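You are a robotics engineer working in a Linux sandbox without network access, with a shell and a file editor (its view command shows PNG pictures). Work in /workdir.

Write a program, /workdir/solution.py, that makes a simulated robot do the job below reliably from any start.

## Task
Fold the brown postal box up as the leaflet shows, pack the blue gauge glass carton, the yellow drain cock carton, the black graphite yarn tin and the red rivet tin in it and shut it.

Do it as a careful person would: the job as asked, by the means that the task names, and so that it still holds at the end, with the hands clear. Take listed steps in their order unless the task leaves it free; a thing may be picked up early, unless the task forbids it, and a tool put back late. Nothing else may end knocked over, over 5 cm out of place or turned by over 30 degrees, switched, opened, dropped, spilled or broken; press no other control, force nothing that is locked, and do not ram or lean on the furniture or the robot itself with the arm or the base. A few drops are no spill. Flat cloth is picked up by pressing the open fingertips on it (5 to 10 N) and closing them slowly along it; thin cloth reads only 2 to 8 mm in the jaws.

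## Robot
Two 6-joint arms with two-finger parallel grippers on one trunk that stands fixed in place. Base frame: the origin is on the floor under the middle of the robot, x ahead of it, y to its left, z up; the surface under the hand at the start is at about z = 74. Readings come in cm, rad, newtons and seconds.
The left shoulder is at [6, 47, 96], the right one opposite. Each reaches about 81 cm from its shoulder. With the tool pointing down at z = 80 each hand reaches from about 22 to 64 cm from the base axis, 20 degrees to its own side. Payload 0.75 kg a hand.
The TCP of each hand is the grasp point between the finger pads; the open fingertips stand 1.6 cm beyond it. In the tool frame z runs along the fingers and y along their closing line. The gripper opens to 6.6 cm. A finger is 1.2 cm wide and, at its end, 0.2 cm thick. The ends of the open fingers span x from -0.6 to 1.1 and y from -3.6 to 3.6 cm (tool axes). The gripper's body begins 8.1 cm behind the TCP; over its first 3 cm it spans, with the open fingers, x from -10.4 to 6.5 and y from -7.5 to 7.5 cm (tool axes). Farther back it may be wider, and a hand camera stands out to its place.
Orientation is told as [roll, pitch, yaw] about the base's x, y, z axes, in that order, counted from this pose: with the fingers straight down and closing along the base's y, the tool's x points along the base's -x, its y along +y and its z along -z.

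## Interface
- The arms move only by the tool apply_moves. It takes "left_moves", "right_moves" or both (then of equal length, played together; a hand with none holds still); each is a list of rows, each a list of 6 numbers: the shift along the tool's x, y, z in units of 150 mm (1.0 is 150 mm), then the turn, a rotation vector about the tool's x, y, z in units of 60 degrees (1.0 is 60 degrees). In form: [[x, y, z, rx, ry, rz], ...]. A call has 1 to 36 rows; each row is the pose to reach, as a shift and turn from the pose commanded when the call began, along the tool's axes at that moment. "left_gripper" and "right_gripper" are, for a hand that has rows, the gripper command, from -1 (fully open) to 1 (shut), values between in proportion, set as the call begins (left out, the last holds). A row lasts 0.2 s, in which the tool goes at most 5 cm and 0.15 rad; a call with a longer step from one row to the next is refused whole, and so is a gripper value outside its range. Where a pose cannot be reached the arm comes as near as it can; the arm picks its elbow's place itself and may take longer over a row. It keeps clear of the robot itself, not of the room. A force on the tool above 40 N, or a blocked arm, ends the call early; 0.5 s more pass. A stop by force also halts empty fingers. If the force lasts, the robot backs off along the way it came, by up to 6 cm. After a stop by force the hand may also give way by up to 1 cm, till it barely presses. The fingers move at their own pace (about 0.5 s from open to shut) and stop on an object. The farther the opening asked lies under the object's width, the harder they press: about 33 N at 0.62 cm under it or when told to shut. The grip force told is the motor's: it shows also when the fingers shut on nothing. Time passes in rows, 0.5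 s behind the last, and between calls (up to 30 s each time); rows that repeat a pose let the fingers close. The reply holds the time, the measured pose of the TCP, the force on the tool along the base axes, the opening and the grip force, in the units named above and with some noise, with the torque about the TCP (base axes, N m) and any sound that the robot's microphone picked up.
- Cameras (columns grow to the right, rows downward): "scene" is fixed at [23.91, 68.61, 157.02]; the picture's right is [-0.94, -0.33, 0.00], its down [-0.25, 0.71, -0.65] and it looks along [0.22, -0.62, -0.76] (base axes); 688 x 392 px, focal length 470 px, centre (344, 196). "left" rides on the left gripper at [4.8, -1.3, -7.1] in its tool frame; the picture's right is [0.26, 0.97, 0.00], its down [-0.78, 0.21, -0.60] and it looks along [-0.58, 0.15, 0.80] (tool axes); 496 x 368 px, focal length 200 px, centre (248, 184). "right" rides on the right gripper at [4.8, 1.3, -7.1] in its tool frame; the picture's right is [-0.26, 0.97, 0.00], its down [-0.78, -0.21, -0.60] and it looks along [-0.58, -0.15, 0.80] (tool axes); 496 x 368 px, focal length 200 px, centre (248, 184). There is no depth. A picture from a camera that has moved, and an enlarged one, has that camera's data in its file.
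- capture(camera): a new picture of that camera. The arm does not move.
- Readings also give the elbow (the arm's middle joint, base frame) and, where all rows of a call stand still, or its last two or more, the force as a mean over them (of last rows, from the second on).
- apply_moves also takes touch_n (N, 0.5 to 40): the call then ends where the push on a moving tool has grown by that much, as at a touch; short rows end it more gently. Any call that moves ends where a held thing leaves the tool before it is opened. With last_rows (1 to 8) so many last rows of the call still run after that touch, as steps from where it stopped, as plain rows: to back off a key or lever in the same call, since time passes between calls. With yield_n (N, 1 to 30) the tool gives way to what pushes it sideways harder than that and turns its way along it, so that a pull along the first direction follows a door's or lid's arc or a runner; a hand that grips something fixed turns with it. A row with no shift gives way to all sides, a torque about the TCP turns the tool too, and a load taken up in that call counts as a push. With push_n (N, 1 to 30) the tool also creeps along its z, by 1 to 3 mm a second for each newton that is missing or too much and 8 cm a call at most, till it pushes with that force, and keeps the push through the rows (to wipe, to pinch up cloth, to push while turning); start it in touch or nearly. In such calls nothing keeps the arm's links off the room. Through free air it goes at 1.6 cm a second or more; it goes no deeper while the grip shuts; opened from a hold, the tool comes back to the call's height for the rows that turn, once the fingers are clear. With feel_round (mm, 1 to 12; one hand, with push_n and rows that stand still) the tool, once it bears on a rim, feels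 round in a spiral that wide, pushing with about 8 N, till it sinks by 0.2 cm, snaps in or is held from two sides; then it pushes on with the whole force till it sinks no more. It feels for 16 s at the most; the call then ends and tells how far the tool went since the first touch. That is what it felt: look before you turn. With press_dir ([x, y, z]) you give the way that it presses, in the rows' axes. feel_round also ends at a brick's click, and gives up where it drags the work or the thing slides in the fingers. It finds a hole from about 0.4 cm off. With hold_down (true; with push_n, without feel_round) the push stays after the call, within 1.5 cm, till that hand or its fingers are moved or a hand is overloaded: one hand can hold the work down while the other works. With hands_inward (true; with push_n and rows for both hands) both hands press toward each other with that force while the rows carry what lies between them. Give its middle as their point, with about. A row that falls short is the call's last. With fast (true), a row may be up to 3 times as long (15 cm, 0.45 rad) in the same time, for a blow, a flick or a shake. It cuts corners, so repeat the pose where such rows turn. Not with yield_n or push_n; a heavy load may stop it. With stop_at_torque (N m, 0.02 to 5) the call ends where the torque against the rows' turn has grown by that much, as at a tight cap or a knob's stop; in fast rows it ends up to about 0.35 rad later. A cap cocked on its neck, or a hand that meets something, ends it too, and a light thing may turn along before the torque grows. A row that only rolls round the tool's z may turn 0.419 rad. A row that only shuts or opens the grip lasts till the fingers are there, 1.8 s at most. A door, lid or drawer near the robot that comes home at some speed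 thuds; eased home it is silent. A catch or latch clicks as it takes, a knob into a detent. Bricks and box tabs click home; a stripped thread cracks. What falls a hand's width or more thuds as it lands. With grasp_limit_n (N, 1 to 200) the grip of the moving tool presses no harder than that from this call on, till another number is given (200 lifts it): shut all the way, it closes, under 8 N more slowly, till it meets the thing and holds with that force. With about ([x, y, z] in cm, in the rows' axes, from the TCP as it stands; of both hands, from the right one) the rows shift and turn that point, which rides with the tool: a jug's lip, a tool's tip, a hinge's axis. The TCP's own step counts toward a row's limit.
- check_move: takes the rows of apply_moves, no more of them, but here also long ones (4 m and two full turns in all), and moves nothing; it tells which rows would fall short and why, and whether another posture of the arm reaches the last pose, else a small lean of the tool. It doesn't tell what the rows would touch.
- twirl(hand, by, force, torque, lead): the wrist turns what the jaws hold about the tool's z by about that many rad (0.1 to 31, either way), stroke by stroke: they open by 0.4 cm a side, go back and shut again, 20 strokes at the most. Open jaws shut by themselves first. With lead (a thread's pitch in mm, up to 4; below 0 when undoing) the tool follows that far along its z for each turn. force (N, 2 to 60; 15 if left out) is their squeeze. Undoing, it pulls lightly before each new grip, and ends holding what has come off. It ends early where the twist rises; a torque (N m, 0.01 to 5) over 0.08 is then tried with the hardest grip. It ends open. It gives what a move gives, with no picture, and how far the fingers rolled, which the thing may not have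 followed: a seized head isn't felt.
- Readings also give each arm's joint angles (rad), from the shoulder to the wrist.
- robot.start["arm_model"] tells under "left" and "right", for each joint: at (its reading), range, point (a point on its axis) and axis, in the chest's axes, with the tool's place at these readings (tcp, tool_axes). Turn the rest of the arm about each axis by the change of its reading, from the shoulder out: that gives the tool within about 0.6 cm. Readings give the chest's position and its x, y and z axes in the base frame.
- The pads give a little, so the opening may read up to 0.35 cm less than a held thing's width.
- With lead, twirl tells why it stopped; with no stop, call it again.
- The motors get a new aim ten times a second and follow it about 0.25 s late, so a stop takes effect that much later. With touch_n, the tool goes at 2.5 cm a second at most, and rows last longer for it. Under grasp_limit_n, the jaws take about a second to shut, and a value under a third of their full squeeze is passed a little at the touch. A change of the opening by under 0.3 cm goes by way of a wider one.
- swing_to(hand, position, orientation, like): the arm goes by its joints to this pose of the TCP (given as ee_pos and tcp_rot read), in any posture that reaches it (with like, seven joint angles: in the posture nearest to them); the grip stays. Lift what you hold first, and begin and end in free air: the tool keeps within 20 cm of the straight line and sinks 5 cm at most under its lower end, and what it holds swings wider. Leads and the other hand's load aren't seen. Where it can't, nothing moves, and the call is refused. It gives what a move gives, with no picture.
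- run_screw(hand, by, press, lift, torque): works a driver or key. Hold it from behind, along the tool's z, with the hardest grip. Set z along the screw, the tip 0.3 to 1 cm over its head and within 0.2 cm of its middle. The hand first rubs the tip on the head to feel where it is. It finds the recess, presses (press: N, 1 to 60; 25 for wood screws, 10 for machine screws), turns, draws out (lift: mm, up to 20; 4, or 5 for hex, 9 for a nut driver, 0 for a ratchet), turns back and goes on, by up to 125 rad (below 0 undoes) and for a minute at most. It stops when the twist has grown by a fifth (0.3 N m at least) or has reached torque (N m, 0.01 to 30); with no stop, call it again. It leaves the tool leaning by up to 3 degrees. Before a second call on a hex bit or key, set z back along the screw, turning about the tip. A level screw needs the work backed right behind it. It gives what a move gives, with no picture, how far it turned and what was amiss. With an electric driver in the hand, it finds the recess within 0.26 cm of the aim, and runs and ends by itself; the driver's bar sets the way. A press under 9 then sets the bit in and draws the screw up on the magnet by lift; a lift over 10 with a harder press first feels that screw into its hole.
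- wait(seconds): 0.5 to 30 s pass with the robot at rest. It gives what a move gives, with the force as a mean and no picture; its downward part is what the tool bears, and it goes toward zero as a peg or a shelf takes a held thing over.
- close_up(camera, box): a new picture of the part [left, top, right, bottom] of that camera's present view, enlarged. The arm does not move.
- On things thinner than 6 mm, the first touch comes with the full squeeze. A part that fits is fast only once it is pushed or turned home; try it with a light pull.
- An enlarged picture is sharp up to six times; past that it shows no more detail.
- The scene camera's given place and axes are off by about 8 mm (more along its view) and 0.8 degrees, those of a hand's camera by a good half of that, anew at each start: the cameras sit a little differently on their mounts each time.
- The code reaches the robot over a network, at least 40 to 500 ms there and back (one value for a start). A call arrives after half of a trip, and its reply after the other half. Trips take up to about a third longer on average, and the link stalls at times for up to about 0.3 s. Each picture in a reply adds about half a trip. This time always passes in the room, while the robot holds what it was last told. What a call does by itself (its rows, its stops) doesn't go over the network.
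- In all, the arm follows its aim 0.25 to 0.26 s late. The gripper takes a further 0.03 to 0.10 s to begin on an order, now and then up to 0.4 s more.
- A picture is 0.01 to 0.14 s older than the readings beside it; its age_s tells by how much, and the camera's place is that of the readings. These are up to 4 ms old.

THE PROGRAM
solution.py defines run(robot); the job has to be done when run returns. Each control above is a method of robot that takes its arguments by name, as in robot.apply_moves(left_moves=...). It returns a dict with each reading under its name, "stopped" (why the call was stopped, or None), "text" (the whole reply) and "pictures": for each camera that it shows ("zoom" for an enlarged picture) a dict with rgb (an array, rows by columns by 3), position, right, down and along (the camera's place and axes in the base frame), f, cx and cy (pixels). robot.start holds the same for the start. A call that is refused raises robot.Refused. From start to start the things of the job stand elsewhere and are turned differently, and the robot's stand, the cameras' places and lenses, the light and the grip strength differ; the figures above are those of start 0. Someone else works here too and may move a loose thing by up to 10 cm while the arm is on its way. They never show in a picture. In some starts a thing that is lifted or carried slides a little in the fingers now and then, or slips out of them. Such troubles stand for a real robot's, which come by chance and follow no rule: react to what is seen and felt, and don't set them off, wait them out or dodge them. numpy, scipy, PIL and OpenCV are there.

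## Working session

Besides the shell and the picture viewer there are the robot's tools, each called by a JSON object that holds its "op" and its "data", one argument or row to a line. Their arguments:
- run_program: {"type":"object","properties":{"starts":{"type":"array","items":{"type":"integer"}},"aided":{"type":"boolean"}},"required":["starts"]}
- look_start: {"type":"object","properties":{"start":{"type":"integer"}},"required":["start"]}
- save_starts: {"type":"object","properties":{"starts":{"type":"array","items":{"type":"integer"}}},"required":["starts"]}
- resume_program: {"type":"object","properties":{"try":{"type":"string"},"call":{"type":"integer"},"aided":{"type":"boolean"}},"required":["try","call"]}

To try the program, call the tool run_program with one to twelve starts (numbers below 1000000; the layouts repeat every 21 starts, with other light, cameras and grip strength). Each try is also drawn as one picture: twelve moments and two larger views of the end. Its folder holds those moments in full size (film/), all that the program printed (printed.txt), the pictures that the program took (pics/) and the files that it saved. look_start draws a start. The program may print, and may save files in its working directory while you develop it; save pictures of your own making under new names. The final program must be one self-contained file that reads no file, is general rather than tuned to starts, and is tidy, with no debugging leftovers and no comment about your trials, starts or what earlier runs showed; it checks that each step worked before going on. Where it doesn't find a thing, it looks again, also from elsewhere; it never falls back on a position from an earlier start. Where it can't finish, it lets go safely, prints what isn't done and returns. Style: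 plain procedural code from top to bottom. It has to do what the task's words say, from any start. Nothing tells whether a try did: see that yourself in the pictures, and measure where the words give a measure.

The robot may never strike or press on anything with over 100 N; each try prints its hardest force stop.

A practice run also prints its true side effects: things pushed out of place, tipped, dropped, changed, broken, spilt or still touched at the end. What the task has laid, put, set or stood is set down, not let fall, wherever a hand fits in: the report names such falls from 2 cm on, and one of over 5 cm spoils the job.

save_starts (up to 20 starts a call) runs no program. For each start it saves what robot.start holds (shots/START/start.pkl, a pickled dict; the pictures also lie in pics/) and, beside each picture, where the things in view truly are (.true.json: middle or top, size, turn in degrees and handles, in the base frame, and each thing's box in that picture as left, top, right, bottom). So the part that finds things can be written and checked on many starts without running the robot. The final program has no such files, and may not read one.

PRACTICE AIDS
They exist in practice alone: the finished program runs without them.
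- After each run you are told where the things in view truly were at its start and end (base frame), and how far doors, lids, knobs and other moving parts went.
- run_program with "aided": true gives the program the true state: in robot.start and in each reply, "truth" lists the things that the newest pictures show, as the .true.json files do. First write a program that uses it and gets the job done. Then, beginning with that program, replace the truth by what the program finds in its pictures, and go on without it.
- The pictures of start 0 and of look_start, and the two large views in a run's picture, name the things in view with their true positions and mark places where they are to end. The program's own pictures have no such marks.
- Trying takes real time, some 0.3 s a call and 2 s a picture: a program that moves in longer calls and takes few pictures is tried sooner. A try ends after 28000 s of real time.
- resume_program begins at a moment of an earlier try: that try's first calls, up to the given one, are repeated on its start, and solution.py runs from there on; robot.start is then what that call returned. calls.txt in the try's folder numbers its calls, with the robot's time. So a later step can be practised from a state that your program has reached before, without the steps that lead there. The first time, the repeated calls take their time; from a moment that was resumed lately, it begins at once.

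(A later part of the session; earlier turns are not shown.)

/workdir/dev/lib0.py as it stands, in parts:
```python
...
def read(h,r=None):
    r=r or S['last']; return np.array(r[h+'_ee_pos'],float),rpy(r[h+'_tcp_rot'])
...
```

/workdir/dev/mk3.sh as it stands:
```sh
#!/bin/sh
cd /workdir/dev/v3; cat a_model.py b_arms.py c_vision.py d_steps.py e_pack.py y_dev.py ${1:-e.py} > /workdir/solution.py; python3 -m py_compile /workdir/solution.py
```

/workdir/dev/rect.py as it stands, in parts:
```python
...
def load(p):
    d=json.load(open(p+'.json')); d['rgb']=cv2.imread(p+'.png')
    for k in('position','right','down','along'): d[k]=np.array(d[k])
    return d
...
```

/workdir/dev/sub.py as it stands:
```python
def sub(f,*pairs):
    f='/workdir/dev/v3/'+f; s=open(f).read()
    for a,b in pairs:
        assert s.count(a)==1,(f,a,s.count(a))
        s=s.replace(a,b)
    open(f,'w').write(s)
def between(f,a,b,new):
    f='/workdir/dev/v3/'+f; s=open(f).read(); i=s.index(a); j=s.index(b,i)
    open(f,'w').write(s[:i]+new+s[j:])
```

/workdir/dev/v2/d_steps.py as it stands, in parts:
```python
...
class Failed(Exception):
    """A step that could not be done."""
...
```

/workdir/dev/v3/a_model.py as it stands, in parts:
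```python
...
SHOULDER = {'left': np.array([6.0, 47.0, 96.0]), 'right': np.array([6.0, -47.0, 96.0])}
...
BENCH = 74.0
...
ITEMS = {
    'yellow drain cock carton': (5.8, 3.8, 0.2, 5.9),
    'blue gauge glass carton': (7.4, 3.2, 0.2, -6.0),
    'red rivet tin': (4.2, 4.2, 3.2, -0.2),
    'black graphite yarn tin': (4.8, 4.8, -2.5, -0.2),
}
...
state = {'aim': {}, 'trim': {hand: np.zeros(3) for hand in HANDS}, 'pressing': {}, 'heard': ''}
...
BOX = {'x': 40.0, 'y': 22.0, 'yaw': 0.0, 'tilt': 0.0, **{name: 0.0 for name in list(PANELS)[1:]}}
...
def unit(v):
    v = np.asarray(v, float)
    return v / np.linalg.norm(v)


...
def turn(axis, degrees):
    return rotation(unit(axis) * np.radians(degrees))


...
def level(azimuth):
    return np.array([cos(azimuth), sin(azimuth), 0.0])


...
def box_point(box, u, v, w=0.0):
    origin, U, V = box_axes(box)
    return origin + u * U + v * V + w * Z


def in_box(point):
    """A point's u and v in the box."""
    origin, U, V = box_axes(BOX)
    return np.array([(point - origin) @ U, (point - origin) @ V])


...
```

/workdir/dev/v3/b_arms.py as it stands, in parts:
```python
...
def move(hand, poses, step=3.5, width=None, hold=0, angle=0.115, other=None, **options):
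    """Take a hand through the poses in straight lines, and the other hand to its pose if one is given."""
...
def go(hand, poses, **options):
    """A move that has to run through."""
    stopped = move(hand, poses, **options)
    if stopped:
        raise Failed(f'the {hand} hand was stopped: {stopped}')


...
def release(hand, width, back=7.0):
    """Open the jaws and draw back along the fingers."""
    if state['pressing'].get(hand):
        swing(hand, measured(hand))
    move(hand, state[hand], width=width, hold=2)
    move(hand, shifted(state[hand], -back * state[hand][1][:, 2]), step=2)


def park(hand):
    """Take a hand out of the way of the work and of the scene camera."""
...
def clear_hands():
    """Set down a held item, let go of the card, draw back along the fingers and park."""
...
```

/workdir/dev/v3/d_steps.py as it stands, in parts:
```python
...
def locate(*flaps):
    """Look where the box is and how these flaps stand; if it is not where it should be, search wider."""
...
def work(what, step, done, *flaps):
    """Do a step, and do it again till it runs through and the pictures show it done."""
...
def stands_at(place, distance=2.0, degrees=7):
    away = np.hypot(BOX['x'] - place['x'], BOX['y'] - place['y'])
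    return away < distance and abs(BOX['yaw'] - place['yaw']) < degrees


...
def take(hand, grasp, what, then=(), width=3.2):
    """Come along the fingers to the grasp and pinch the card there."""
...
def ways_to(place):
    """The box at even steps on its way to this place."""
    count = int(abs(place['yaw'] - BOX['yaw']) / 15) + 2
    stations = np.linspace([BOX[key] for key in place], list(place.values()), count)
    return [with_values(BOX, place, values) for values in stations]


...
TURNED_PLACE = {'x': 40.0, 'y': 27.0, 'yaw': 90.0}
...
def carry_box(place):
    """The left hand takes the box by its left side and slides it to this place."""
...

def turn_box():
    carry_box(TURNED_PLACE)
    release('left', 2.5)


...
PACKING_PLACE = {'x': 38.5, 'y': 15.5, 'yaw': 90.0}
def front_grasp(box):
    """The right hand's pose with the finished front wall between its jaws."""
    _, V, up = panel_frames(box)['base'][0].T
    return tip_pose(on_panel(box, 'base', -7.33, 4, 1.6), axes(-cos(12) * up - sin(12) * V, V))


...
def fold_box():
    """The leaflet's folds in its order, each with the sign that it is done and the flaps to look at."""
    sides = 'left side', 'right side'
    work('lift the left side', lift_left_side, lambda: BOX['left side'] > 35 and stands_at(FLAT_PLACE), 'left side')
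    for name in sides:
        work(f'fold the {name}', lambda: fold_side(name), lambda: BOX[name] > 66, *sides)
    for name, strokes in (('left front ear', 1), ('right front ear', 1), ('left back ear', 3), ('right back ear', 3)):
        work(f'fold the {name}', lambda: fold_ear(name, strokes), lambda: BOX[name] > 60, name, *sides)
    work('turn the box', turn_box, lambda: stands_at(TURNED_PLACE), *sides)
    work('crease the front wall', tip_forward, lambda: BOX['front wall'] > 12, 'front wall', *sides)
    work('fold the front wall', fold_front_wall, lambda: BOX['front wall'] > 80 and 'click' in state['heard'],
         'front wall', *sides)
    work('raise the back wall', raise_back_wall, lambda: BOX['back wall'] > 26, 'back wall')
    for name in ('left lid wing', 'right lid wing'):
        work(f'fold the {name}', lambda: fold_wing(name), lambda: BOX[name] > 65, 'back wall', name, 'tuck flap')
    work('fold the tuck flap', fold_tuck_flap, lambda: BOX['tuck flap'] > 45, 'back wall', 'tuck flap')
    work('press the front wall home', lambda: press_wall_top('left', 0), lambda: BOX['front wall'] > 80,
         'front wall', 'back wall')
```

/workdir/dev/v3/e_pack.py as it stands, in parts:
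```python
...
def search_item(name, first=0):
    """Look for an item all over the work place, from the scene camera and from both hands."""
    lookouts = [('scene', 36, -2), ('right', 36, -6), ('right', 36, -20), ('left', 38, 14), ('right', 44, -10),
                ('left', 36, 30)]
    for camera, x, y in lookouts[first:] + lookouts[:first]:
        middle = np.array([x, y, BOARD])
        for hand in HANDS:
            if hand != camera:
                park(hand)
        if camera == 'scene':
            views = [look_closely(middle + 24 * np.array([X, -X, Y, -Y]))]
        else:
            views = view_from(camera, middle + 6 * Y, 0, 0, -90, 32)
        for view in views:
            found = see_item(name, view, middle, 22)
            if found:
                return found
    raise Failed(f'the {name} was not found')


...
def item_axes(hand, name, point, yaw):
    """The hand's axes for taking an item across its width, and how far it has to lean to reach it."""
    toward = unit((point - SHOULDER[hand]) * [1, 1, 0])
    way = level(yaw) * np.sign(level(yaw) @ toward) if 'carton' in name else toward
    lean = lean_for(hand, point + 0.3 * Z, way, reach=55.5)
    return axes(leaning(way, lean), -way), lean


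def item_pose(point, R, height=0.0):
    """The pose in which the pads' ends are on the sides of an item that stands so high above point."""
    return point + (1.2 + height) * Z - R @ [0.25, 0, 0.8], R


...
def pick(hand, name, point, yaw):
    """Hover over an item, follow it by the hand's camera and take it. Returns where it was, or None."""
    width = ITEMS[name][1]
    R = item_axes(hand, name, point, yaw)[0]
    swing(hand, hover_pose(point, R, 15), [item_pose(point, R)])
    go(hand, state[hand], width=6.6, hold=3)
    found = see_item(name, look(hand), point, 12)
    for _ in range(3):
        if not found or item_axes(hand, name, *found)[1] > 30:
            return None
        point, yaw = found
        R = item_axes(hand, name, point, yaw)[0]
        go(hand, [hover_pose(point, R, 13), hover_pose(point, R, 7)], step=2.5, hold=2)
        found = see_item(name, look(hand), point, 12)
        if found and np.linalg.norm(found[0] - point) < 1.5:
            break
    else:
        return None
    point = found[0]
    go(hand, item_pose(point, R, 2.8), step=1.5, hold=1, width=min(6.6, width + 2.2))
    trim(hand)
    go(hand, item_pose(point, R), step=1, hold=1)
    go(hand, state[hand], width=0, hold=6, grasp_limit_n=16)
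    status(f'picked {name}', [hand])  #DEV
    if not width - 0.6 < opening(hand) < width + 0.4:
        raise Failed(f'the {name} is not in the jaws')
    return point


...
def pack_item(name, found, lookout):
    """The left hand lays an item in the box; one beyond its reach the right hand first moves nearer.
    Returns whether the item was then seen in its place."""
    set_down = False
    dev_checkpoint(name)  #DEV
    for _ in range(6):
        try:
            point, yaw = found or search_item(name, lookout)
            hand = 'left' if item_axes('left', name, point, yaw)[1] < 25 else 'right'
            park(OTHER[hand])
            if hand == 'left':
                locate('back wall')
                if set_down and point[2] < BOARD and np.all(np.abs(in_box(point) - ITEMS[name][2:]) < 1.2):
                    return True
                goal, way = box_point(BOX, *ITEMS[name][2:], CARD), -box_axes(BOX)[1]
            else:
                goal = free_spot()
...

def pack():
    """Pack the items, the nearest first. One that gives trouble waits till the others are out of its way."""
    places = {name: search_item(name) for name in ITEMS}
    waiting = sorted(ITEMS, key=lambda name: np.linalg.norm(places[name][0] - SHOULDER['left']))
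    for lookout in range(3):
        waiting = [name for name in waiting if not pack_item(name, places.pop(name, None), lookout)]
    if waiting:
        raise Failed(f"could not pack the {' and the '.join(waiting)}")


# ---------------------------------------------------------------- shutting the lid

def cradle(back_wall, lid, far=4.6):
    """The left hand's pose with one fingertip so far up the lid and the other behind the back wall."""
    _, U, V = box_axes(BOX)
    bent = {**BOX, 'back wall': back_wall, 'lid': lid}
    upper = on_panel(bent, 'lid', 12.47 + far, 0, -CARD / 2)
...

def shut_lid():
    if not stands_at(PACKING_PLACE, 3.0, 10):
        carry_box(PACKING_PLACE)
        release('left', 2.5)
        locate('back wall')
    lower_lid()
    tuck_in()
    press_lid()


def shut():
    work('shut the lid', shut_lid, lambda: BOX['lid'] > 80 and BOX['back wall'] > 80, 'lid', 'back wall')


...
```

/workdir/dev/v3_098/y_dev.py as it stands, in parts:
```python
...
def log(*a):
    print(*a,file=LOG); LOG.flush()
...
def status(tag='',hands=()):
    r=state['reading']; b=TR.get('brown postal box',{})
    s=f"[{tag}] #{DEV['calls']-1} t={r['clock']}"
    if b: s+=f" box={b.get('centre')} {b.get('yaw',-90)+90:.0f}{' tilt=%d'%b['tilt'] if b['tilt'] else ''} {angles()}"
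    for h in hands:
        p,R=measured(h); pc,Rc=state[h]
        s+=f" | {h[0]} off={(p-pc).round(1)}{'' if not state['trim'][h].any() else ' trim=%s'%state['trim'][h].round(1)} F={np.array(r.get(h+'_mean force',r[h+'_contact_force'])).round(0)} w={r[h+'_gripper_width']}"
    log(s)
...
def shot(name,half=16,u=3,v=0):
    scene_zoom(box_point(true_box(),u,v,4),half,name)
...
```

{"op": "resume_program", "data": {
  "try": "105_start44",
  "call": 360,
  "aided": true
}}

```text
start 44: the program crashed; ended at 948 s after 173 calls; force stops 0; side effects: none; picture: runs/106_start44/film.png
truly, at the start (base frame, cm): brown postal box middle [43.5, 25.7, 74.1], turned -75.0 degrees; blue gauge glass carton middle [44.3, -0.8, 76.0], turned -92.0 degrees; brown postal box inside top [43.7, 25.7, 74.3], turned -75.0 degrees; yellow drain cock carton middle [32.6, 0.0, 76.0], turned -92.0 degrees; black graphite yarn tin middle [44.0, -10.0, 75.9], turned -92.0 degrees; red rivet tin middle [32.3, -9.2, 75.9], turned -92.0 degrees; order board middle [38.0, -4.4, 74.5], turned -92.0 degrees; brown postal box right front ear middle [37.0, 10.9, 74.1], turned to -0.0 degrees (shut 90.0, open 0.0); brown postal box front wall middle [33.8, 23.0, 74.1], turned to -0.0 degrees (shut 90.0, open 0.0); brown postal box wall top middle [31.2, 22.3, 74.1], turned to -0.0 degrees (shut 90.0, open 0.0); brown postal box left front ear middle [30.3, 35.1, 74.1], turned to -0.0 degrees (shut 90.0, open 0.0); brown postal box inner wall middle [28.6, 21.6, 74.1], turned to -0.0 degrees (shut 90.0, open 0.0); brown postal box left side middle [40.2, 37.8, 74.1], turned to 0.0 degrees (shut 90.0, open 0.0); brown postal box right side middle [46.9, 13.6, 74.1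], turned to 0.0 degrees (shut 90.0, open 0.0); brown postal box back wall middle [53.3, 28.4, 74.1], turned to -0.0 degrees (shut 90.0, open 0.0); brown postal box left back ear middle [49.9, 40.5, 74.1], turned to 0.0 degrees (shut 90.0, open 0.0)
truly, at the end (base frame, cm): brown postal box middle [35.8, 25.4, 74.1], turned 22.0 degrees; blue gauge glass carton middle [41.3, 27.8, 75.3], turned -68.0 degrees; brown postal box inside top [35.8, 25.5, 74.3], turned 22.0 degrees; yellow drain cock carton middle [30.6, 23.4, 75.3], turned -67.0 degrees; black graphite yarn tin middle [37.2, 22.9, 75.2], turned -23.0 degrees; red rivet tin middle [34.9, 28.2, 75.2], turned -94.0 degrees; brown postal box left lid wing middle [19.6, 38.0, 81.3], turned to 76.3 degrees (shut 90.0, open 0.0); brown postal box left side middle [26.4, 21.5, 76.6], turned to 89.2 degrees (shut 90.0, open 0.0); brown postal box left back ear middle [26.1, 29.2, 76.6], turned to 91.2 degrees (shut 90.0, open 0.0); brown postal box wall top middle [38.6, 18.6, 79.0], turned to 90.3 degrees (shut 90.0, open 0.0); brown postal box left front ear middle [31.9, 15.8, 76.6], turned to 89.6 degrees (shut 90.0, open 0.0); brown postal box lid flap middle [26.4, 48.3, 84.7], turned to 61.7 degrees (shut 90.0, open 0.0); brown postal box lid middle [28.8, 42.3, 79.6], turned to -0.7 degrees (shut 90.0, open 0.0); brown postal box inner wall middle [38.5, 18.9, 76.6], turned to 88.8 degrees (shut 90.0, open 0.0); brown postal box front wall middle [38.8, 18.3, 76.6], turned to 89.4 degrees (shut 90.0, open 0.0); brown postal box back wall middle [32.1, 34.5, 75.3], turned to 27.3 degrees (shut 90.0, open 0.0)
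truly, parts that move: brown postal box right front ear turns from 90 (shut) to 0 (open) degrees: -0 at the start, -7.7 to 159.2 on the way, 89.6 at the end; brown postal box front wall turns from 90 (shut) to 0 (open) degrees: -0 at the start, -0 to 91.3 on the way, 89.4 at the end; brown postal box wall top turns from 90 (shut) to 0 (open) degrees: -0 at the start, -0 to 98 on the way, 90.3 at the end; brown postal box left front ear turns from 90 (shut) to 0 (open) degrees: -0 at the start, -8.1 to 157.9 on the way, 89.6 at the end; brown postal box inner wall turns from 90 (shut) to 0 (open) degrees: -0 at the start, -0 to 110.5 on the way, 88.8 at the end; brown postal box left side turns from 90 (shut) to 0 (open) degrees: 0 at the start, 0 to 140.8 on the way, 89.2 at the end; brown postal box right side turns from 90 (shut) to 0 (open) degrees: 0 at the start, -0.1 to 140.5 on the way, 89.2 at the end; brown postal box back wall turns from 90 (shut) to 0 (open) degrees: -0 at the start, -1.7 to 90.6 on the way, 27.3 at the end
Trying again to shut the lid: the left hand was stopped: out of reach
Trying again to shut the lid: the left hand was stopped: out of reach
Trying again to shut the lid: the left hand was stopped: out of reach
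Trying again to shut the lid: the left hand was stopped: out of reach
Traceback (most recent call last):
  File "solution.py", line 1755, in run
    body(robot)
    ~~~~^^^^^^^
  File "solution.py", line 1762, in body
    shut()
    ~~~~^^
  File "solution.py", line 1638, in shut
    work('shut the lid', shut_lid, lambda: BOX['lid'] > 80 and BOX['back wall'] > 80, 'lid', 'back wall')
    ~~~~^^^^^^^^^^^^^^^^^^^^^^^^^^^^^^^^^^^^^^^^^^^^^^^^^^^^^^^^^^^^^^^^^^^^^^^^^^^^^^^^^^^^^^^^^^^^^^^^^
  File "solution.py", line 909, in work
    raise Failed(f'could not {what}')
<run_path>.Failed: could not shut the lid
```

```bash
cd /workdir; cut -c1-190 runs/106_start44/log.txt | grep -v item# | tail -42
```

```text
resumed 688.0 688.2
--- yellow drain cock carton t=720.9
   seen#80 35.6 9.2 97.3 21/180 err=-0.2,-16.6,-17.6 bw=4/32
   seen#82 35.4 25.5 115.1 310/32 err=-0.4,-0.3,0.1 bw=32/32
[picked yellow drain cock carton] #398 t=749.7 box=[35.5, 25.4, 74.1] 114 ls=89 rs=89 lfe=90 rfe=90 lbe=91 rbe=90 fw=89 wt=90 iw=89 bw=33 | l off=[ 0.  -0.2 -0.1] trim=[ 0.2 -0.2  0.1] F=[-4
[put yellow drain cock carton] #401 t=755.1 box=[35.5, 25.4, 74.1] 114 ls=89 rs=89 lfe=90 rfe=90 lbe=91 rbe=90 fw=89 wt=90 iw=89 bw=33 | l off=[ 0.1 -0.1  0.5] trim=[ 0.  -0.   0.3] F=[ 0.  
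   seen#87 35.2 25.1 114.0 206/24 err=-0.3,-0.3,-0.1 bw=32/33
--- blue gauge glass carton t=763.2
   seen#89 35.2 25.1 114.0 202/21 err=-0.3,-0.3,-0.1 bw=32/33
[picked blue gauge glass carton] #420 t=780.9 box=[35.5, 25.4, 74.1] 114 ls=89 rs=89 lfe=90 rfe=90 rbe=90 fw=89 wt=90 iw=89 bw=33 | l off=[ 0.2 -0.2  0.3] trim=[0.1 0.  0.1] F=[-1.  1.  4.] 
[put blue gauge glass carton] #423 t=787.2 box=[35.5, 25.6, 74.1] 115 ls=89 rs=89 lfe=90 rfe=90 lbe=91 rbe=90 fw=89 wt=90 iw=89 bw=33 | l off=[ 0.1 -0.   0.4] trim=[-0.  -0.1  0.2] F=[ 1. -1
   seen#94 35.4 25.4 114.1 208/26 err=-0.3,-0.3,0.0 bw=32/33
--- red rivet tin t=795.6
   seen#96 35.4 25.4 114.2 207/27 err=-0.3,-0.3,0.1 bw=32/33
[picked red rivet tin] #442 t=811.9 box=[35.7, 25.7, 74.1] 114 ls=89 rs=89 lfe=90 rfe=90 lbe=91 fw=89 wt=90 iw=89 | l off=[-0.  -0.1 -0.2] trim=[ 0.  -0.1  0.1] F=[-4. 10.  3.] w=4.09
[put red rivet tin] #445 t=820.6 box=[35.7, 25.7, 74.1] 114 ls=89 rs=89 lfe=90 rfe=90 lbe=91 rbe=90 fw=89 wt=90 iw=89 bw=33 | l off=[-0.1  0.2  0.2] trim=[-0.1  0.1  0.1] F=[-2.  1.  7.] w=4
   seen#101 35.4 25.4 114.2 210/25 err=-0.3,-0.3,0.0 bw=32/33
--- black graphite yarn tin t=828.9
  spot [31. -3. 75.]
[picked black graphite yarn tin] #464 t=846.3 box=[35.7, 25.7, 74.1] 114 lfe=90 rfe=90 lbe=91 fw=89 wt=90 iw=89 llw=86 tf=62 | r off=[ 0.   0.  -0.2] trim=[0.1 0.2 0.1] F=[-10. -10.   3.] w=
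[put black graphite yarn tin] #467 t=852.7 box=[35.7, 25.7, 74.1] 114 ls=89 lfe=90 rfe=90 fw=89 wt=90 iw=89 llw=86 tf=62 | r off=[-0.1 -0.   0.2] trim=[0.1 0.  0.3] F=[-1. -1.  4.] w=4.56
   seen#107 35.4 25.4 114.2 212/23 err=-0.3,-0.3,0.1 bw=32/33
[picked black graphite yarn tin] #483 t=874.5 box=[35.7, 25.7, 74.1] 114 ls=89 rs=89 lfe=90 rfe=90 lbe=91 fw=89 wt=90 iw=89 bw=33 | l off=[-0.  -0.1 -0.1] trim=[-0.  -0.2  0.2] F=[-5. 10.  3
[put black graphite yarn tin] #486 t=882.2 box=[35.7, 25.7, 74.1] 114 ls=89 rs=89 lfe=90 rfe=90 lbe=91 rbe=90 fw=89 wt=90 iw=89 bw=33 | l off=[ 0.  -0.   0.2] trim=[-0.  -0.1  0.2] F=[ 2. -1
   seen#112 35.4 25.4 114.2 210/24 err=-0.3,-0.3,0.0 bw=32/33
--- shut the lid t=890.2
  !! short left [-0.47  0.95  2.7 ] 0deg goal [24.53 24.73 77.34] #495
  text ["left hand out of reach, approached as far as the arm can: row 6 (row 6: the arm would meet the robot's body; short by 0.9 cm and 0.017 rad)"]
FAILED the left hand was stopped: out of reach
   seen#114 35.4 25.4 114.1 212/23 err=-0.3,-0.3,-0.0 lid=-2/1 bw=32/30
--- shut the lid t=904.3
  text ["left hand out of reach, approached as far as the arm can: row 7 (row 7: the arm would meet the robot's body; short by 0.4 cm and 0.0 rad)"]
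FAILED the left hand was stopped: out of reach
   seen#116 35.6 25.2 112.6 199/36 err=-0.2,-0.2,-0.1 lid=-6/-0 bw=32/27
--- shut the lid t=918.6
FAILED the left hand was stopped: out of reach
   seen#118 35.6 25.2 112.8 199/34 err=-0.2,-0.2,0.6 lid=-8/-1 bw=32/27
--- shut the lid t=932.9
FAILED the left hand was stopped: out of reach
   seen#120 35.6 25.1 112.7 199/36 err=-0.2,-0.3,0.4 lid=-8/-1 bw=32/27
end 947.2 real=1257
```

```bash
cd /workdir; cat > /tmp/ed.py <<'EOF'
exec(open('/workdir/dev/sub.py').read())
sub('e_pack.py',
("""def shut_lid():
    if not stands_at(PACKING_PLACE, 3.0, 10):
        carry_box(PACKING_PLACE)
        release('left', 2.5)
        locate('back wall')
""",'''def draw_box_back():
    """The box has been pushed out of the right hand's reach: the left hand draws it back by its front wall."""
    path = [front_grasp(box) for box in ways_to(PACKING_PLACE)]
    take('left', front_grasp(BOX), 'front wall', path)
    BOX.update(PACKING_PLACE)
    go('left', path, step=1.3, angle=0.07, hold=1)
    release('left', 3.0)
    locate('back wall')


def shut_lid():
    if not stands_at(PACKING_PLACE, 3.0, 10):
        draw_box_back()
'''))
EOF
python3 /tmp/ed.py
cat > dev/v3/e.py <<'EOF'
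RESUME='/workdir/runs/105_start44'
def drop(name,u,v,turn_by=0):
    found=search_item(name)
    if item_axes('left',name,*found)[1]>25: return log('far')
    park('right'); start=pick('left',name,*found)
    if start is None: return log('no pick')
    R0=state['left'][1]; way=level(BOX['yaw']+180+turn_by); heading=-unit(R0[:,0]*[1,1,0])
    R=turn(Z,np.degrees(np.arctan2(np.cross(heading,way)[2],heading@way)))@R0
    go('left',[item_pose(start,R0,BENCH+8.2-start[2]),item_pose(box_point(BOX,u,v,7.0),R)],step=2.2,hold=1)
    move('left',state['left'],width=6.6,hold=6,grasp_limit_n=200)
    clear_hands(); shot(f'drop{DEV["pics"]}',12,-6,0)
    o=TR[name]; log(f'DROP {name} u={u} -> uv={in_box(np.array(o["centre"]))} z={o["centre"][2]} yaw={o["yaw"]} tilt={o["tilt"]} seen={name in DEV["seen"]}')
    return o['tilt']
def body(robot):
    names=list(ITEMS)
    locate('back wall')
    pack_item(names[1],None,0)
    draw_box_back()
    status('drawn back')
    for name,us in ((names[2],(-9.5,-5.2,-8.3)),(names[0],(-10,-4.8,-8.3)),(names[1],(-10.5,-4.0,-8.6))):
        for u in us:
            try:
                if drop(name,u,ITEMS[name][3],15): break
            except Failed as e: log('FAILED',e); clear_hands(); break
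EOF
sh dev/mk3.sh
```

```text
(no output)
```

{"op": "resume_program", "data": {
  "try": "105_start44",
  "call": 360,
  "aided": true
}}

```text
start 44: the program ran to its end; ended at 842 s after 96 calls; force stops 0; side effects: pk cocks was dropped, not set down; picture: runs/107_start44/film.png
truly, at the start (base frame, cm): brown postal box middle [43.5, 25.7, 74.1], turned -75.0 degrees; blue gauge glass carton middle [44.3, -0.8, 76.0], turned -92.0 degrees; brown postal box inside top [43.7, 25.7, 74.3], turned -75.0 degrees; yellow drain cock carton middle [32.6, 0.0, 76.0], turned -92.0 degrees; black graphite yarn tin middle [44.0, -10.0, 75.9], turned -92.0 degrees; red rivet tin middle [32.3, -9.2, 75.9], turned -92.0 degrees; order board middle [38.0, -4.4, 74.5], turned -92.0 degrees; brown postal box right front ear middle [37.0, 10.9, 74.1], turned to -0.0 degrees (shut 90.0, open 0.0); brown postal box front wall middle [33.8, 23.0, 74.1], turned to -0.0 degrees (shut 90.0, open 0.0); brown postal box wall top middle [31.2, 22.3, 74.1], turned to -0.0 degrees (shut 90.0, open 0.0); brown postal box left front ear middle [30.3, 35.1, 74.1], turned to -0.0 degrees (shut 90.0, open 0.0); brown postal box inner wall middle [28.6, 21.6, 74.1], turned to -0.0 degrees (shut 90.0, open 0.0); brown postal box left side middle [40.2, 37.8, 74.1], turned to 0.0 degrees (shut 90.0, open 0.0); brown postal box right side middle [46.9, 13.6, 74.1], turned to 0.0 degrees (shut 90.0, open 0.0); brown postal box back wall middle [53.3, 28.4, 74.1], turned to -0.0 degrees (shut 90.0, open 0.0); brown postal box left back ear middle [49.9, 40.5, 74.1], turned to 0.0 degrees (shut 90.0, open 0.0)
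truly, at the end (base frame, cm): brown postal box middle [38.8, 16.4, 74.1], turned -1.0 degrees; blue gauge glass carton middle [45.0, 5.1, 78.1], turned -73.0 degrees; brown postal box inside top [38.8, 16.5, 74.3], turned -1.0 degrees; yellow drain cock carton middle [34.0, 6.3, 77.1], turned -92.0 degrees; black graphite yarn tin middle [44.0, -10.0, 75.9], turned -92.0 degrees; red rivet tin middle [42.8, 6.7, 76.0], turned -158.0 degrees; brown postal box left lid wing middle [29.2, 33.8, 82.0], turned to 85.5 degrees (shut 90.0, open 0.0); brown postal box lid flap middle [39.1, 40.4, 85.9], turned to 61.7 degrees (shut 90.0, open 0.0); brown postal box lid middle [39.0, 34.3, 80.3], turned to -1.0 degrees (shut 90.0, open 0.0); brown postal box left back ear middle [31.4, 23.7, 76.6], turned to 91.1 degrees (shut 90.0, open 0.0); brown postal box left side middle [28.6, 16.5, 76.6], turned to 89.1 degrees (shut 90.0, open 0.0); order board middle [38.0, -4.4, 74.5], turned -92.0 degrees; brown postal box back wall middle [38.9, 26.1, 75.4], turned to 31.5 degrees (shut 90.0, open 0.0); brown postal box right lid wing middle [48.9, 33.5, 82.0], turned to 84.8 degrees (shut 90.0, open 0.0); brown postal box wall top middle [38.7, 9.0, 79.0], turned to 89.2 degrees (shut 90.0, open 0.0); brown postal box right back ear middle [46.4, 23.6, 76.6], turned to 90.1 degrees (shut 90.0, open 0.0)
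truly, parts that move: brown postal box right front ear turns from 90 (shut) to 0 (open) degrees: -0 at the start, -0 to 89.7 on the way, 89.6 at the end; brown postal box front wall turns from 90 (shut) to 0 (open) degrees: -0 at the start, -0 to 89.5 on the way, 89.4 at the end; brown postal box wall top turns from 90 (shut) to 0 (open) degrees: -0 at the start, -0 to 90.5 on the way, 89.2 at the end; brown postal box left front ear turns from 90 (shut) to 0 (open) degrees: -0 at the start, -0 to 89.6 on the way, 89.6 at the end; brown postal box inner wall turns from 90 (shut) to 0 (open) degrees: -0 at the start, -0 to 90.2 on the way, 90 at the end; brown postal box left side turns from 90 (shut) to 0 (open) degrees: 0 at the start, 0 to 89.3 on the way, 89.1 at the end; brown postal box right side turns from 90 (shut) to 0 (open) degrees: 0 at the start, 0 to 89.4 on the way, 89.1 at the end; brown postal box back wall turns from 90 (shut) to 0 (open) degrees: -0 at the start, -0 to 32.4 on the way, 31.5 at the end
```

```bash
cd /workdir; d=$(ls -d runs/*_start44 | tail -1); grep -E "DROP|FAILED|drawn|far|no pick|!!|^end|seen#" $d/log.txt | cut -c1-170; python3 - $d <<'EOF'
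import cv2,glob,sys,numpy as np
fs=sorted(glob.glob(sys.argv[1]+'/drop*.png'),key=lambda f:int(f.split('drop')[-1][:-4]))
ims=[cv2.resize(cv2.imread(f),(480,274)) for f in fs]
while len(ims)%3: ims.append(ims[0]*0)
cv2.imwrite('/tmp/m.png',np.vstack([np.hstack(ims[i:i+3]) for i in range(0,len(ims),3)]))
EOF
```

```text
   seen#72 35.9 7.9 96.8 20/180 err=0.1,-17.9,-18.1 bw=2/32
   seen#74 35.4 25.5 115.0 298/46 err=-0.4,-0.3,-0.0 bw=30/32
   seen#78 35.4 25.5 114.8 182/20 err=-0.4,-0.3,-0.1 bw=30/32
   seen#83 35.8 25.6 114.5 185/28 err=-0.3,-0.4,-0.4 bw=30/32
   seen#85 38.5 15.9 90.1 185/2 err=-0.4,-0.1,0.1 bw=32/32
[drawn back] #407 t=760.4 box=[38.9, 16.0, 74.1] 90 ls=89 lbe=91 fw=89 wt=89 iw=90 bw=32 llw=86 tf=62
DROP red rivet tin u=-9.5 -> uv=[-9.2 -4.3] z=76.0 yaw=-158.0 tilt=87 seen=True
DROP yellow drain cock carton u=-10 -> uv=[-9.69  4.51] z=77.2 yaw=-92.0 tilt=61 seen=True
  !! IK left [44.57  5.16 99.  ] [ 0.82  0.98  0.    0.28 -0.    1.86 -0.41]
  !! short left [-0.17 -0.14 -1.7 ] 0deg goal [44.57  5.16 99.  ] #454
  text ['left hand out of reach, approached as far as the arm can: row 3 (row 3: the arm is stretched; short by 2.4 cm and 0.017 rad)']
DROP blue gauge glass carton u=-10.5 -> uv=[-10.8   -6.49] z=78.1 yaw=-73.0 tilt=37 seen=True
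end 841.2 real=114
```

View /tmp/m.png

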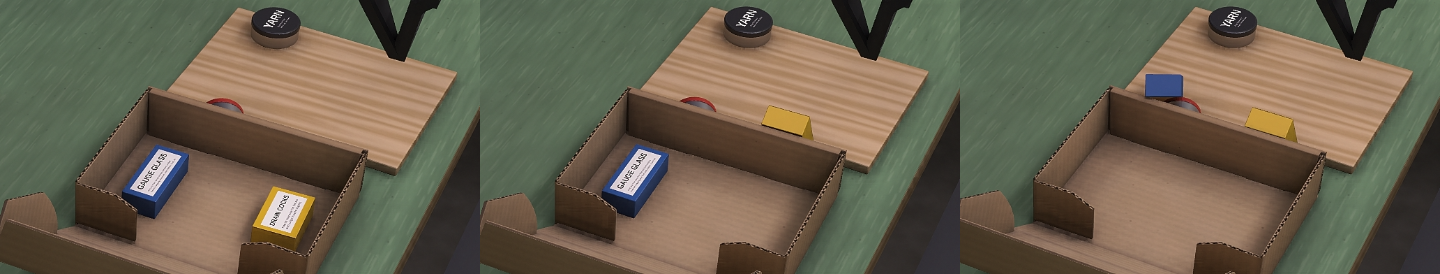

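```bash
cd /workdir; python3 - <<'EOF'
import glob,pickle,re,numpy as np,os
for d in sorted(glob.glob('runs/09[0-8]_*')+glob.glob('runs/105_*')):
    if not os.path.exists(d+'/states.pkl'): continue
    t=open(d+'/log.txt').read()
    ev=re.findall(r'\[(picked|put) (\w+)[^\]]*\] #(\d+) t=([\d.]+).*\| (\w) off=\[(.*?)\]',t)
    if not ev: continue
    st=pickle.load(open(d+'/states.pkl','rb')); ks=sorted(st); out=[]
    for kind,c,n,tt,h,off in ev:
        if kind!='picked': continue
        i=int(np.argmin(np.abs(np.array(ks)-float(tt)))); 
        if i+3>=len(ks): continue
        S=[pickle.loads(st[k]) for k in ks[i:i+3]]; name=[k for k in S[0][1] if k.startswith(c+' ') and ('tin' in k or 'carton' in k)][0]; hand={'l':'left','r':'right'}[h]
        rel=[s[1][name]['centre'][2]-s[0][hand][0][2] for s in S]
        out.append(f"{c[:3]}{h}:{rel[2]-rel[0]:+.1f}"+(f"/t{S[1][1][name]['tilt']}" if S[1][1][name]['tilt']>4 else ''))
    print(d[5:],' '.join(out))
EOF
```

```text
090_start2 yell:+0.3 blul:+0.5 redl:-0.1 blar:+0.4 blal:+0.5
091_start10 yell:+0.0 blul:+0.0 redl:+0.0 blar:+0.2 blal:+0.4
091_start11 yell:+0.4 blur:+0.3 blul:+0.5 redr:-3.4 redl:+0.1 blar:+0.1 blal:+0.3
093_start21 yell:+0.2 blur:-0.2 blul:+0.2 redr:+0.1 redl:+0.3 blar:+0.1 blal:+0.2
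093_start22 yell:+0.4 blul:+0.2 redr:+0.3 redl:+0.4 blar:+0.5
093_start27 yelr:+0.3 yell:+0.1 blur:+0.4 blul:+0.0 redr:+0.4 redl:+0.4 blar:+0.5 blal:+0.2
093_start33 yell:+0.4 blul:+0.2 redr:+0.2 redl:+0.5 blar:+0.7 blal:+0.5
093_start9 yell:+0.4 redl:+0.0 blur:+0.6 blul:+0.3 blar:+0.4 blal:+0.2
094_start3 yell:+0.3 blul:+0.4 redl:+0.1 blar:-0.2 blal:+0.4
094_start5 yell:+0.3 blur:+0.3 blul:+0.4 redr:+0.3 redl:+0.5 blar:+0.5 blal:+0.5
094_start7 yell:+0.4 blur:-0.2 blul:+0.3 redr:-0.0 redl:+0.4 blar:+0.0 blal:+0.3
097_start13 yell:+0.1 blur:+0.2 blul:+0.0 redr:+0.3 redl:+0.0 blar:-0.9 blal:+0.2
097_start15 yelr:+0.2 yelr:+0.2 yelr:+0.5 yelr:+0.4 yelr:+0.3 yelr:+0.4 yelr:+0.3 yelr:+0.4 yelr:+0.2
097_start22 yell:+0.3 blul:+0.3 redr:-8.0 redl:+0.4 blar:+0.2 blal:+0.6
097_start4 yelr:+0.1 yelr:+0.3 yell:+0.1 blur:+0.1 blur:+0.5 blur:+0.3 blur:+0.5 blur:+0.2 blur:+0.5 blul:+0.0 redr:+0.1 redr:+0.1 redr:+0.2 redr:+0.1 redr:+0.2 redr:+0.1 redr:+0.2 redr:+0.3 redr:+0.2
097_start8 yell:+0.1 blul:+0.2 redr:+0.4 redl:+0.4 blar:+0.3 blal:+0.5
098_start14 yell:+0.3 blur:-8.0 blul:+0.1 redr:+0.3 redl:+0.2 blar:-0.0 blal:+0.2
098_start15 yelr:+0.4 yell:+0.1 blur:+0.2 blul:+0.1 redr:+0.5 redl:+0.2 blar:+0.5 blal:+0.1
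098_start16 yell:+0.2 blur:+0.1 blul:+0.3 redr:+0.2 redl:+0.0 blar:+0.3 blal:+0.3
098_start17 yell:+0.2 blul:+0.1 redr:+0.1 redl:+0.3 blar:+0.3 blal:+0.2
098_start18 yelr:+0.0 yell:+0.3 blur:+0.2 blul:+0.0 redr:+0.1 redl:+0.2 blar:+0.1 blal:+0.4
098_start19 yelr:+0.4 yell:-8.0 yell:+0.3 redr:+0.2 redl:+0.0 blur:+0.2 blul:+0.4 blar:+0.5 blal:+0.5
105_start44 yell:+0.1 blul:-0.7 redl:+0.0 blar:+0.4 blal:+0.2
```

```bash
cd /workdir; cat > /tmp/ed.py <<'EOF'
exec(open('/workdir/dev/sub.py').read())
sub('d_steps.py',
("""def turn_box():
    carry_box(TURNED_PLACE)
""","""def slide_box(place):
    carry_box(place)
"""),
("work('turn the box', turn_box, lambda","work('turn the box', lambda: slide_box(TURNED_PLACE), lambda"))
sub('e_pack.py',
("""    raise Failed(f'the {name} was not found')
""","""    return None
"""),
('''from the scene camera and from both hands."""''','''from the scene camera and from both hands.
    Returns its place and turn, or None."""'''),
("""            point, yaw = found or search_item(name, lookout)
""","""            found = found or search_item(name, lookout)
            if not found:
                print(f'The {name} is not to be seen.')
                return False
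            point, yaw = found
"""),
("    for _ in range(6):\n        try:","    for _ in range(5):\n        try:"))
between('e_pack.py','def pack():','# ---------------------------------------------------------------- shutting','''def pack():
    """Pack the items, the nearest first. One that gives trouble waits till the others are out of its way,
    and till the box has been drawn away, in case it lies against that."""
    places = {name: search_item(name) for name in ITEMS}
    waiting = sorted(ITEMS, key=lambda name: np.linalg.norm(places[name][0] - SHOULDER['left']) if places[name] else 99)
    for lookout in range(4):
        waiting = [name for name in waiting if not pack_item(name, places.pop(name, None), lookout)]
        if not waiting:
            return
        if lookout == 0:
            locate('back wall')
            work('draw the box away', lambda: slide_box(TURNED_PLACE), lambda: stands_at(TURNED_PLACE), 'back wall')
    raise Failed(f"could not pack the {' and the '.join(waiting)}")


''')
EOF
python3 /tmp/ed.py; grep -n -A3 "could not pack the" dev/v3/e_pack.py | head -12; grep -c "shutting the lid" dev/v3/e_pack.py
python3 - <<'EOF'
s=open('/workdir/dev/v3/e.py').read()
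s=s[:s.index("    for name,us in")]+'''    for name,u in DROPS: drop(name,u,ITEMS[name][3],15 if u<-7.4 else 5)
    try: pack(); shut()
    except Failed as e: log('FAILED',e)
    clear_hands(); status('end')
DROPS=((list(ITEMS)[0],-10),(list(ITEMS)[1],-10.5))
'''
open('/workdir/dev/v3/e.py','w').write(s)
EOF
sh dev/mk3.sh
cat > dev/drops.sh <<'EOF'
d=$(ls -d /workdir/runs/*_start44 | tail -1); sed -n '/DROP/,$p' $d/log.txt | grep -v "seen#" | sed -E 's/box=\[([^]]*)\] ([-0-9]+) [^|]*\|/box=\1 \2 |/; s/trim=\[[^]]*\]//; s/ +/ /g; s/(drain cock carton|gauge glass carton|graphite yarn tin|rivet tin)//' | cut -c1-130; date
EOF
```

```text
160:    raise Failed(f"could not pack the {' and the '.join(waiting)}")
161-
162-
163-# ---------------------------------------------------------------- shutting the lid
1
```

{"op": "resume_program", "data": {
  "try": "105_start44",
  "call": 360,
  "aided": true
}}

```text
start 44: the program ran to its end; ended at 1480 s after 492 calls; force stops 1, the hardest at 40 N; side effects: none; picture: runs/108_start44/film.png
truly, at the start (base frame, cm): brown postal box middle [43.5, 25.7, 74.1], turned -75.0 degrees; blue gauge glass carton middle [44.3, -0.8, 76.0], turned -92.0 degrees; brown postal box inside top [43.7, 25.7, 74.3], turned -75.0 degrees; yellow drain cock carton middle [32.6, 0.0, 76.0], turned -92.0 degrees; black graphite yarn tin middle [44.0, -10.0, 75.9], turned -92.0 degrees; red rivet tin middle [32.3, -9.2, 75.9], turned -92.0 degrees; order board middle [38.0, -4.4, 74.5], turned -92.0 degrees; brown postal box right front ear middle [37.0, 10.9, 74.1], turned to -0.0 degrees (shut 90.0, open 0.0); brown postal box front wall middle [33.8, 23.0, 74.1], turned to -0.0 degrees (shut 90.0, open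 0.0); brown postal box wall top middle [31.2, 22.3, 74.1], turned to -0.0 degrees (shut 90.0, open 0.0); brown postal box left front ear middle [30.3, 35.1, 74.1], turned to -0.0 degrees (shut 90.0, open 0.0); brown postal box inner wall middle [28.6, 21.6, 74.1], turned to -0.0 degrees (shut 90.0, open 0.0); brown postal box left side middle [40.2, 37.8, 74.1], turned to 0.0 degrees (shut 90.0, open 0.0); brown postal box right side middle [46.9, 13.6, 74.1], turned to 0.0 degrees (shut 90.0, open 0.0); brown postal box back wall middle [53.3, 28.4, 74.1], turned to -0.0 degrees (shut 90.0, open 0.0); brown postal box left back ear middle [49.9, 40.5, 74.1], turned to 0.0 degrees (shut 90.0, open 0.0)
truly, at the end (base frame, cm): brown postal box middle [39.3, 16.8, 74.1], turned -3.0 degrees; brown postal box left back ear middle [32.2, 24.6, 76.6], turned to 89.4 degrees (shut 90.0, open 0.0); brown postal box left lid wing middle [29.5, 17.7, 77.2], turned to 87.6 degrees (shut 90.0, open 0.0); brown postal box left side middle [29.1, 17.4, 76.6], turned to 89.1 degrees (shut 90.0, open 0.0); order board middle [38.0, -4.4, 74.5], turned -92.0 degrees; brown postal box lid middle [39.3, 17.6, 79.0], turned to 92.2 degrees (shut 90.0, open 0.0); brown postal box back wall middle [39.7, 24.6, 76.6], turned to 87.3 degrees (shut 90.0, open 0.0); brown postal box wall top middle [38.9, 9.5, 79.0], turned to 88.5 degrees (shut 90.0, open 0.0); red club t-shirt middle [54.9, -53.9, 74.2], its own corners (two of the hem, then the upper outer ends) [[31.3, -75.2, 74.2], [26.9, -39.0, 74.3], [64.2, -25.1, 74.3], [70.8, -79.6, 74.3]], the middle of its top edge [77.1, -51.2, 74.2], 100% lying open; brown postal box lid flap middle [38.9, 10.3, 77.1], turned to 87.4 degrees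 (shut 90.0, open 0.0); brown postal box inner wall middle [38.9, 9.9, 76.6], turned to 90.6 degrees (shut 90.0, open 0.0); brown postal box front wall middle [38.9, 9.2, 76.6], turned to 89.4 degrees (shut 90.0, open 0.0); brown postal box right lid wing middle [49.1, 16.7, 77.2], turned to 87.6 degrees (shut 90.0, open 0.0); brown postal box right side middle [49.4, 16.3, 76.6], turned to 89.1 degrees (shut 90.0, open 0.0)
truly, parts that move: brown postal box right front ear turns from 90 (shut) to 0 (open) degrees: -0 at the start, -0 to 89.7 on the way, 89.6 at the end; brown postal box front wall turns from 90 (shut) to 0 (open) degrees: -0 at the start, -0 to 89.6 on the way, 89.4 at the end; brown postal box wall top turns from 90 (shut) to 0 (open) degrees: -0 at the start, -0 to 90.7 on the way, 88.5 at the end; brown postal box left front ear turns from 90 (shut) to 0 (open) degrees: -0 at the start, -0 to 89.6 on the way, 89.6 at the end; brown postal box inner wall turns from 90 (shut) to 0 (open) degrees: -0 at the start, -0 to 91 on the way, 90.6 at the end; brown postal box left side turns from 90 (shut) to 0 (open) degrees: 0 at the start, 0 to 91.2 on the way, 89.1 at the end; brown postal box right side turns from 90 (shut) to 0 (open) degrees: 0 at the start, 0 to 89.4 on the way, 89.1 at the end; brown postal box back wall turns from 90 (shut) to 0 (open) degrees: -0 at the start, -0 to 90.6 on the way, 87.3 at the end
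Trying again to shut the lid: the left hand was stopped: stopped in row 10 (left hand): the force on the tool passed its limit at 40 N (the readings are from after the stop); the commanded pose is now the measured one
```

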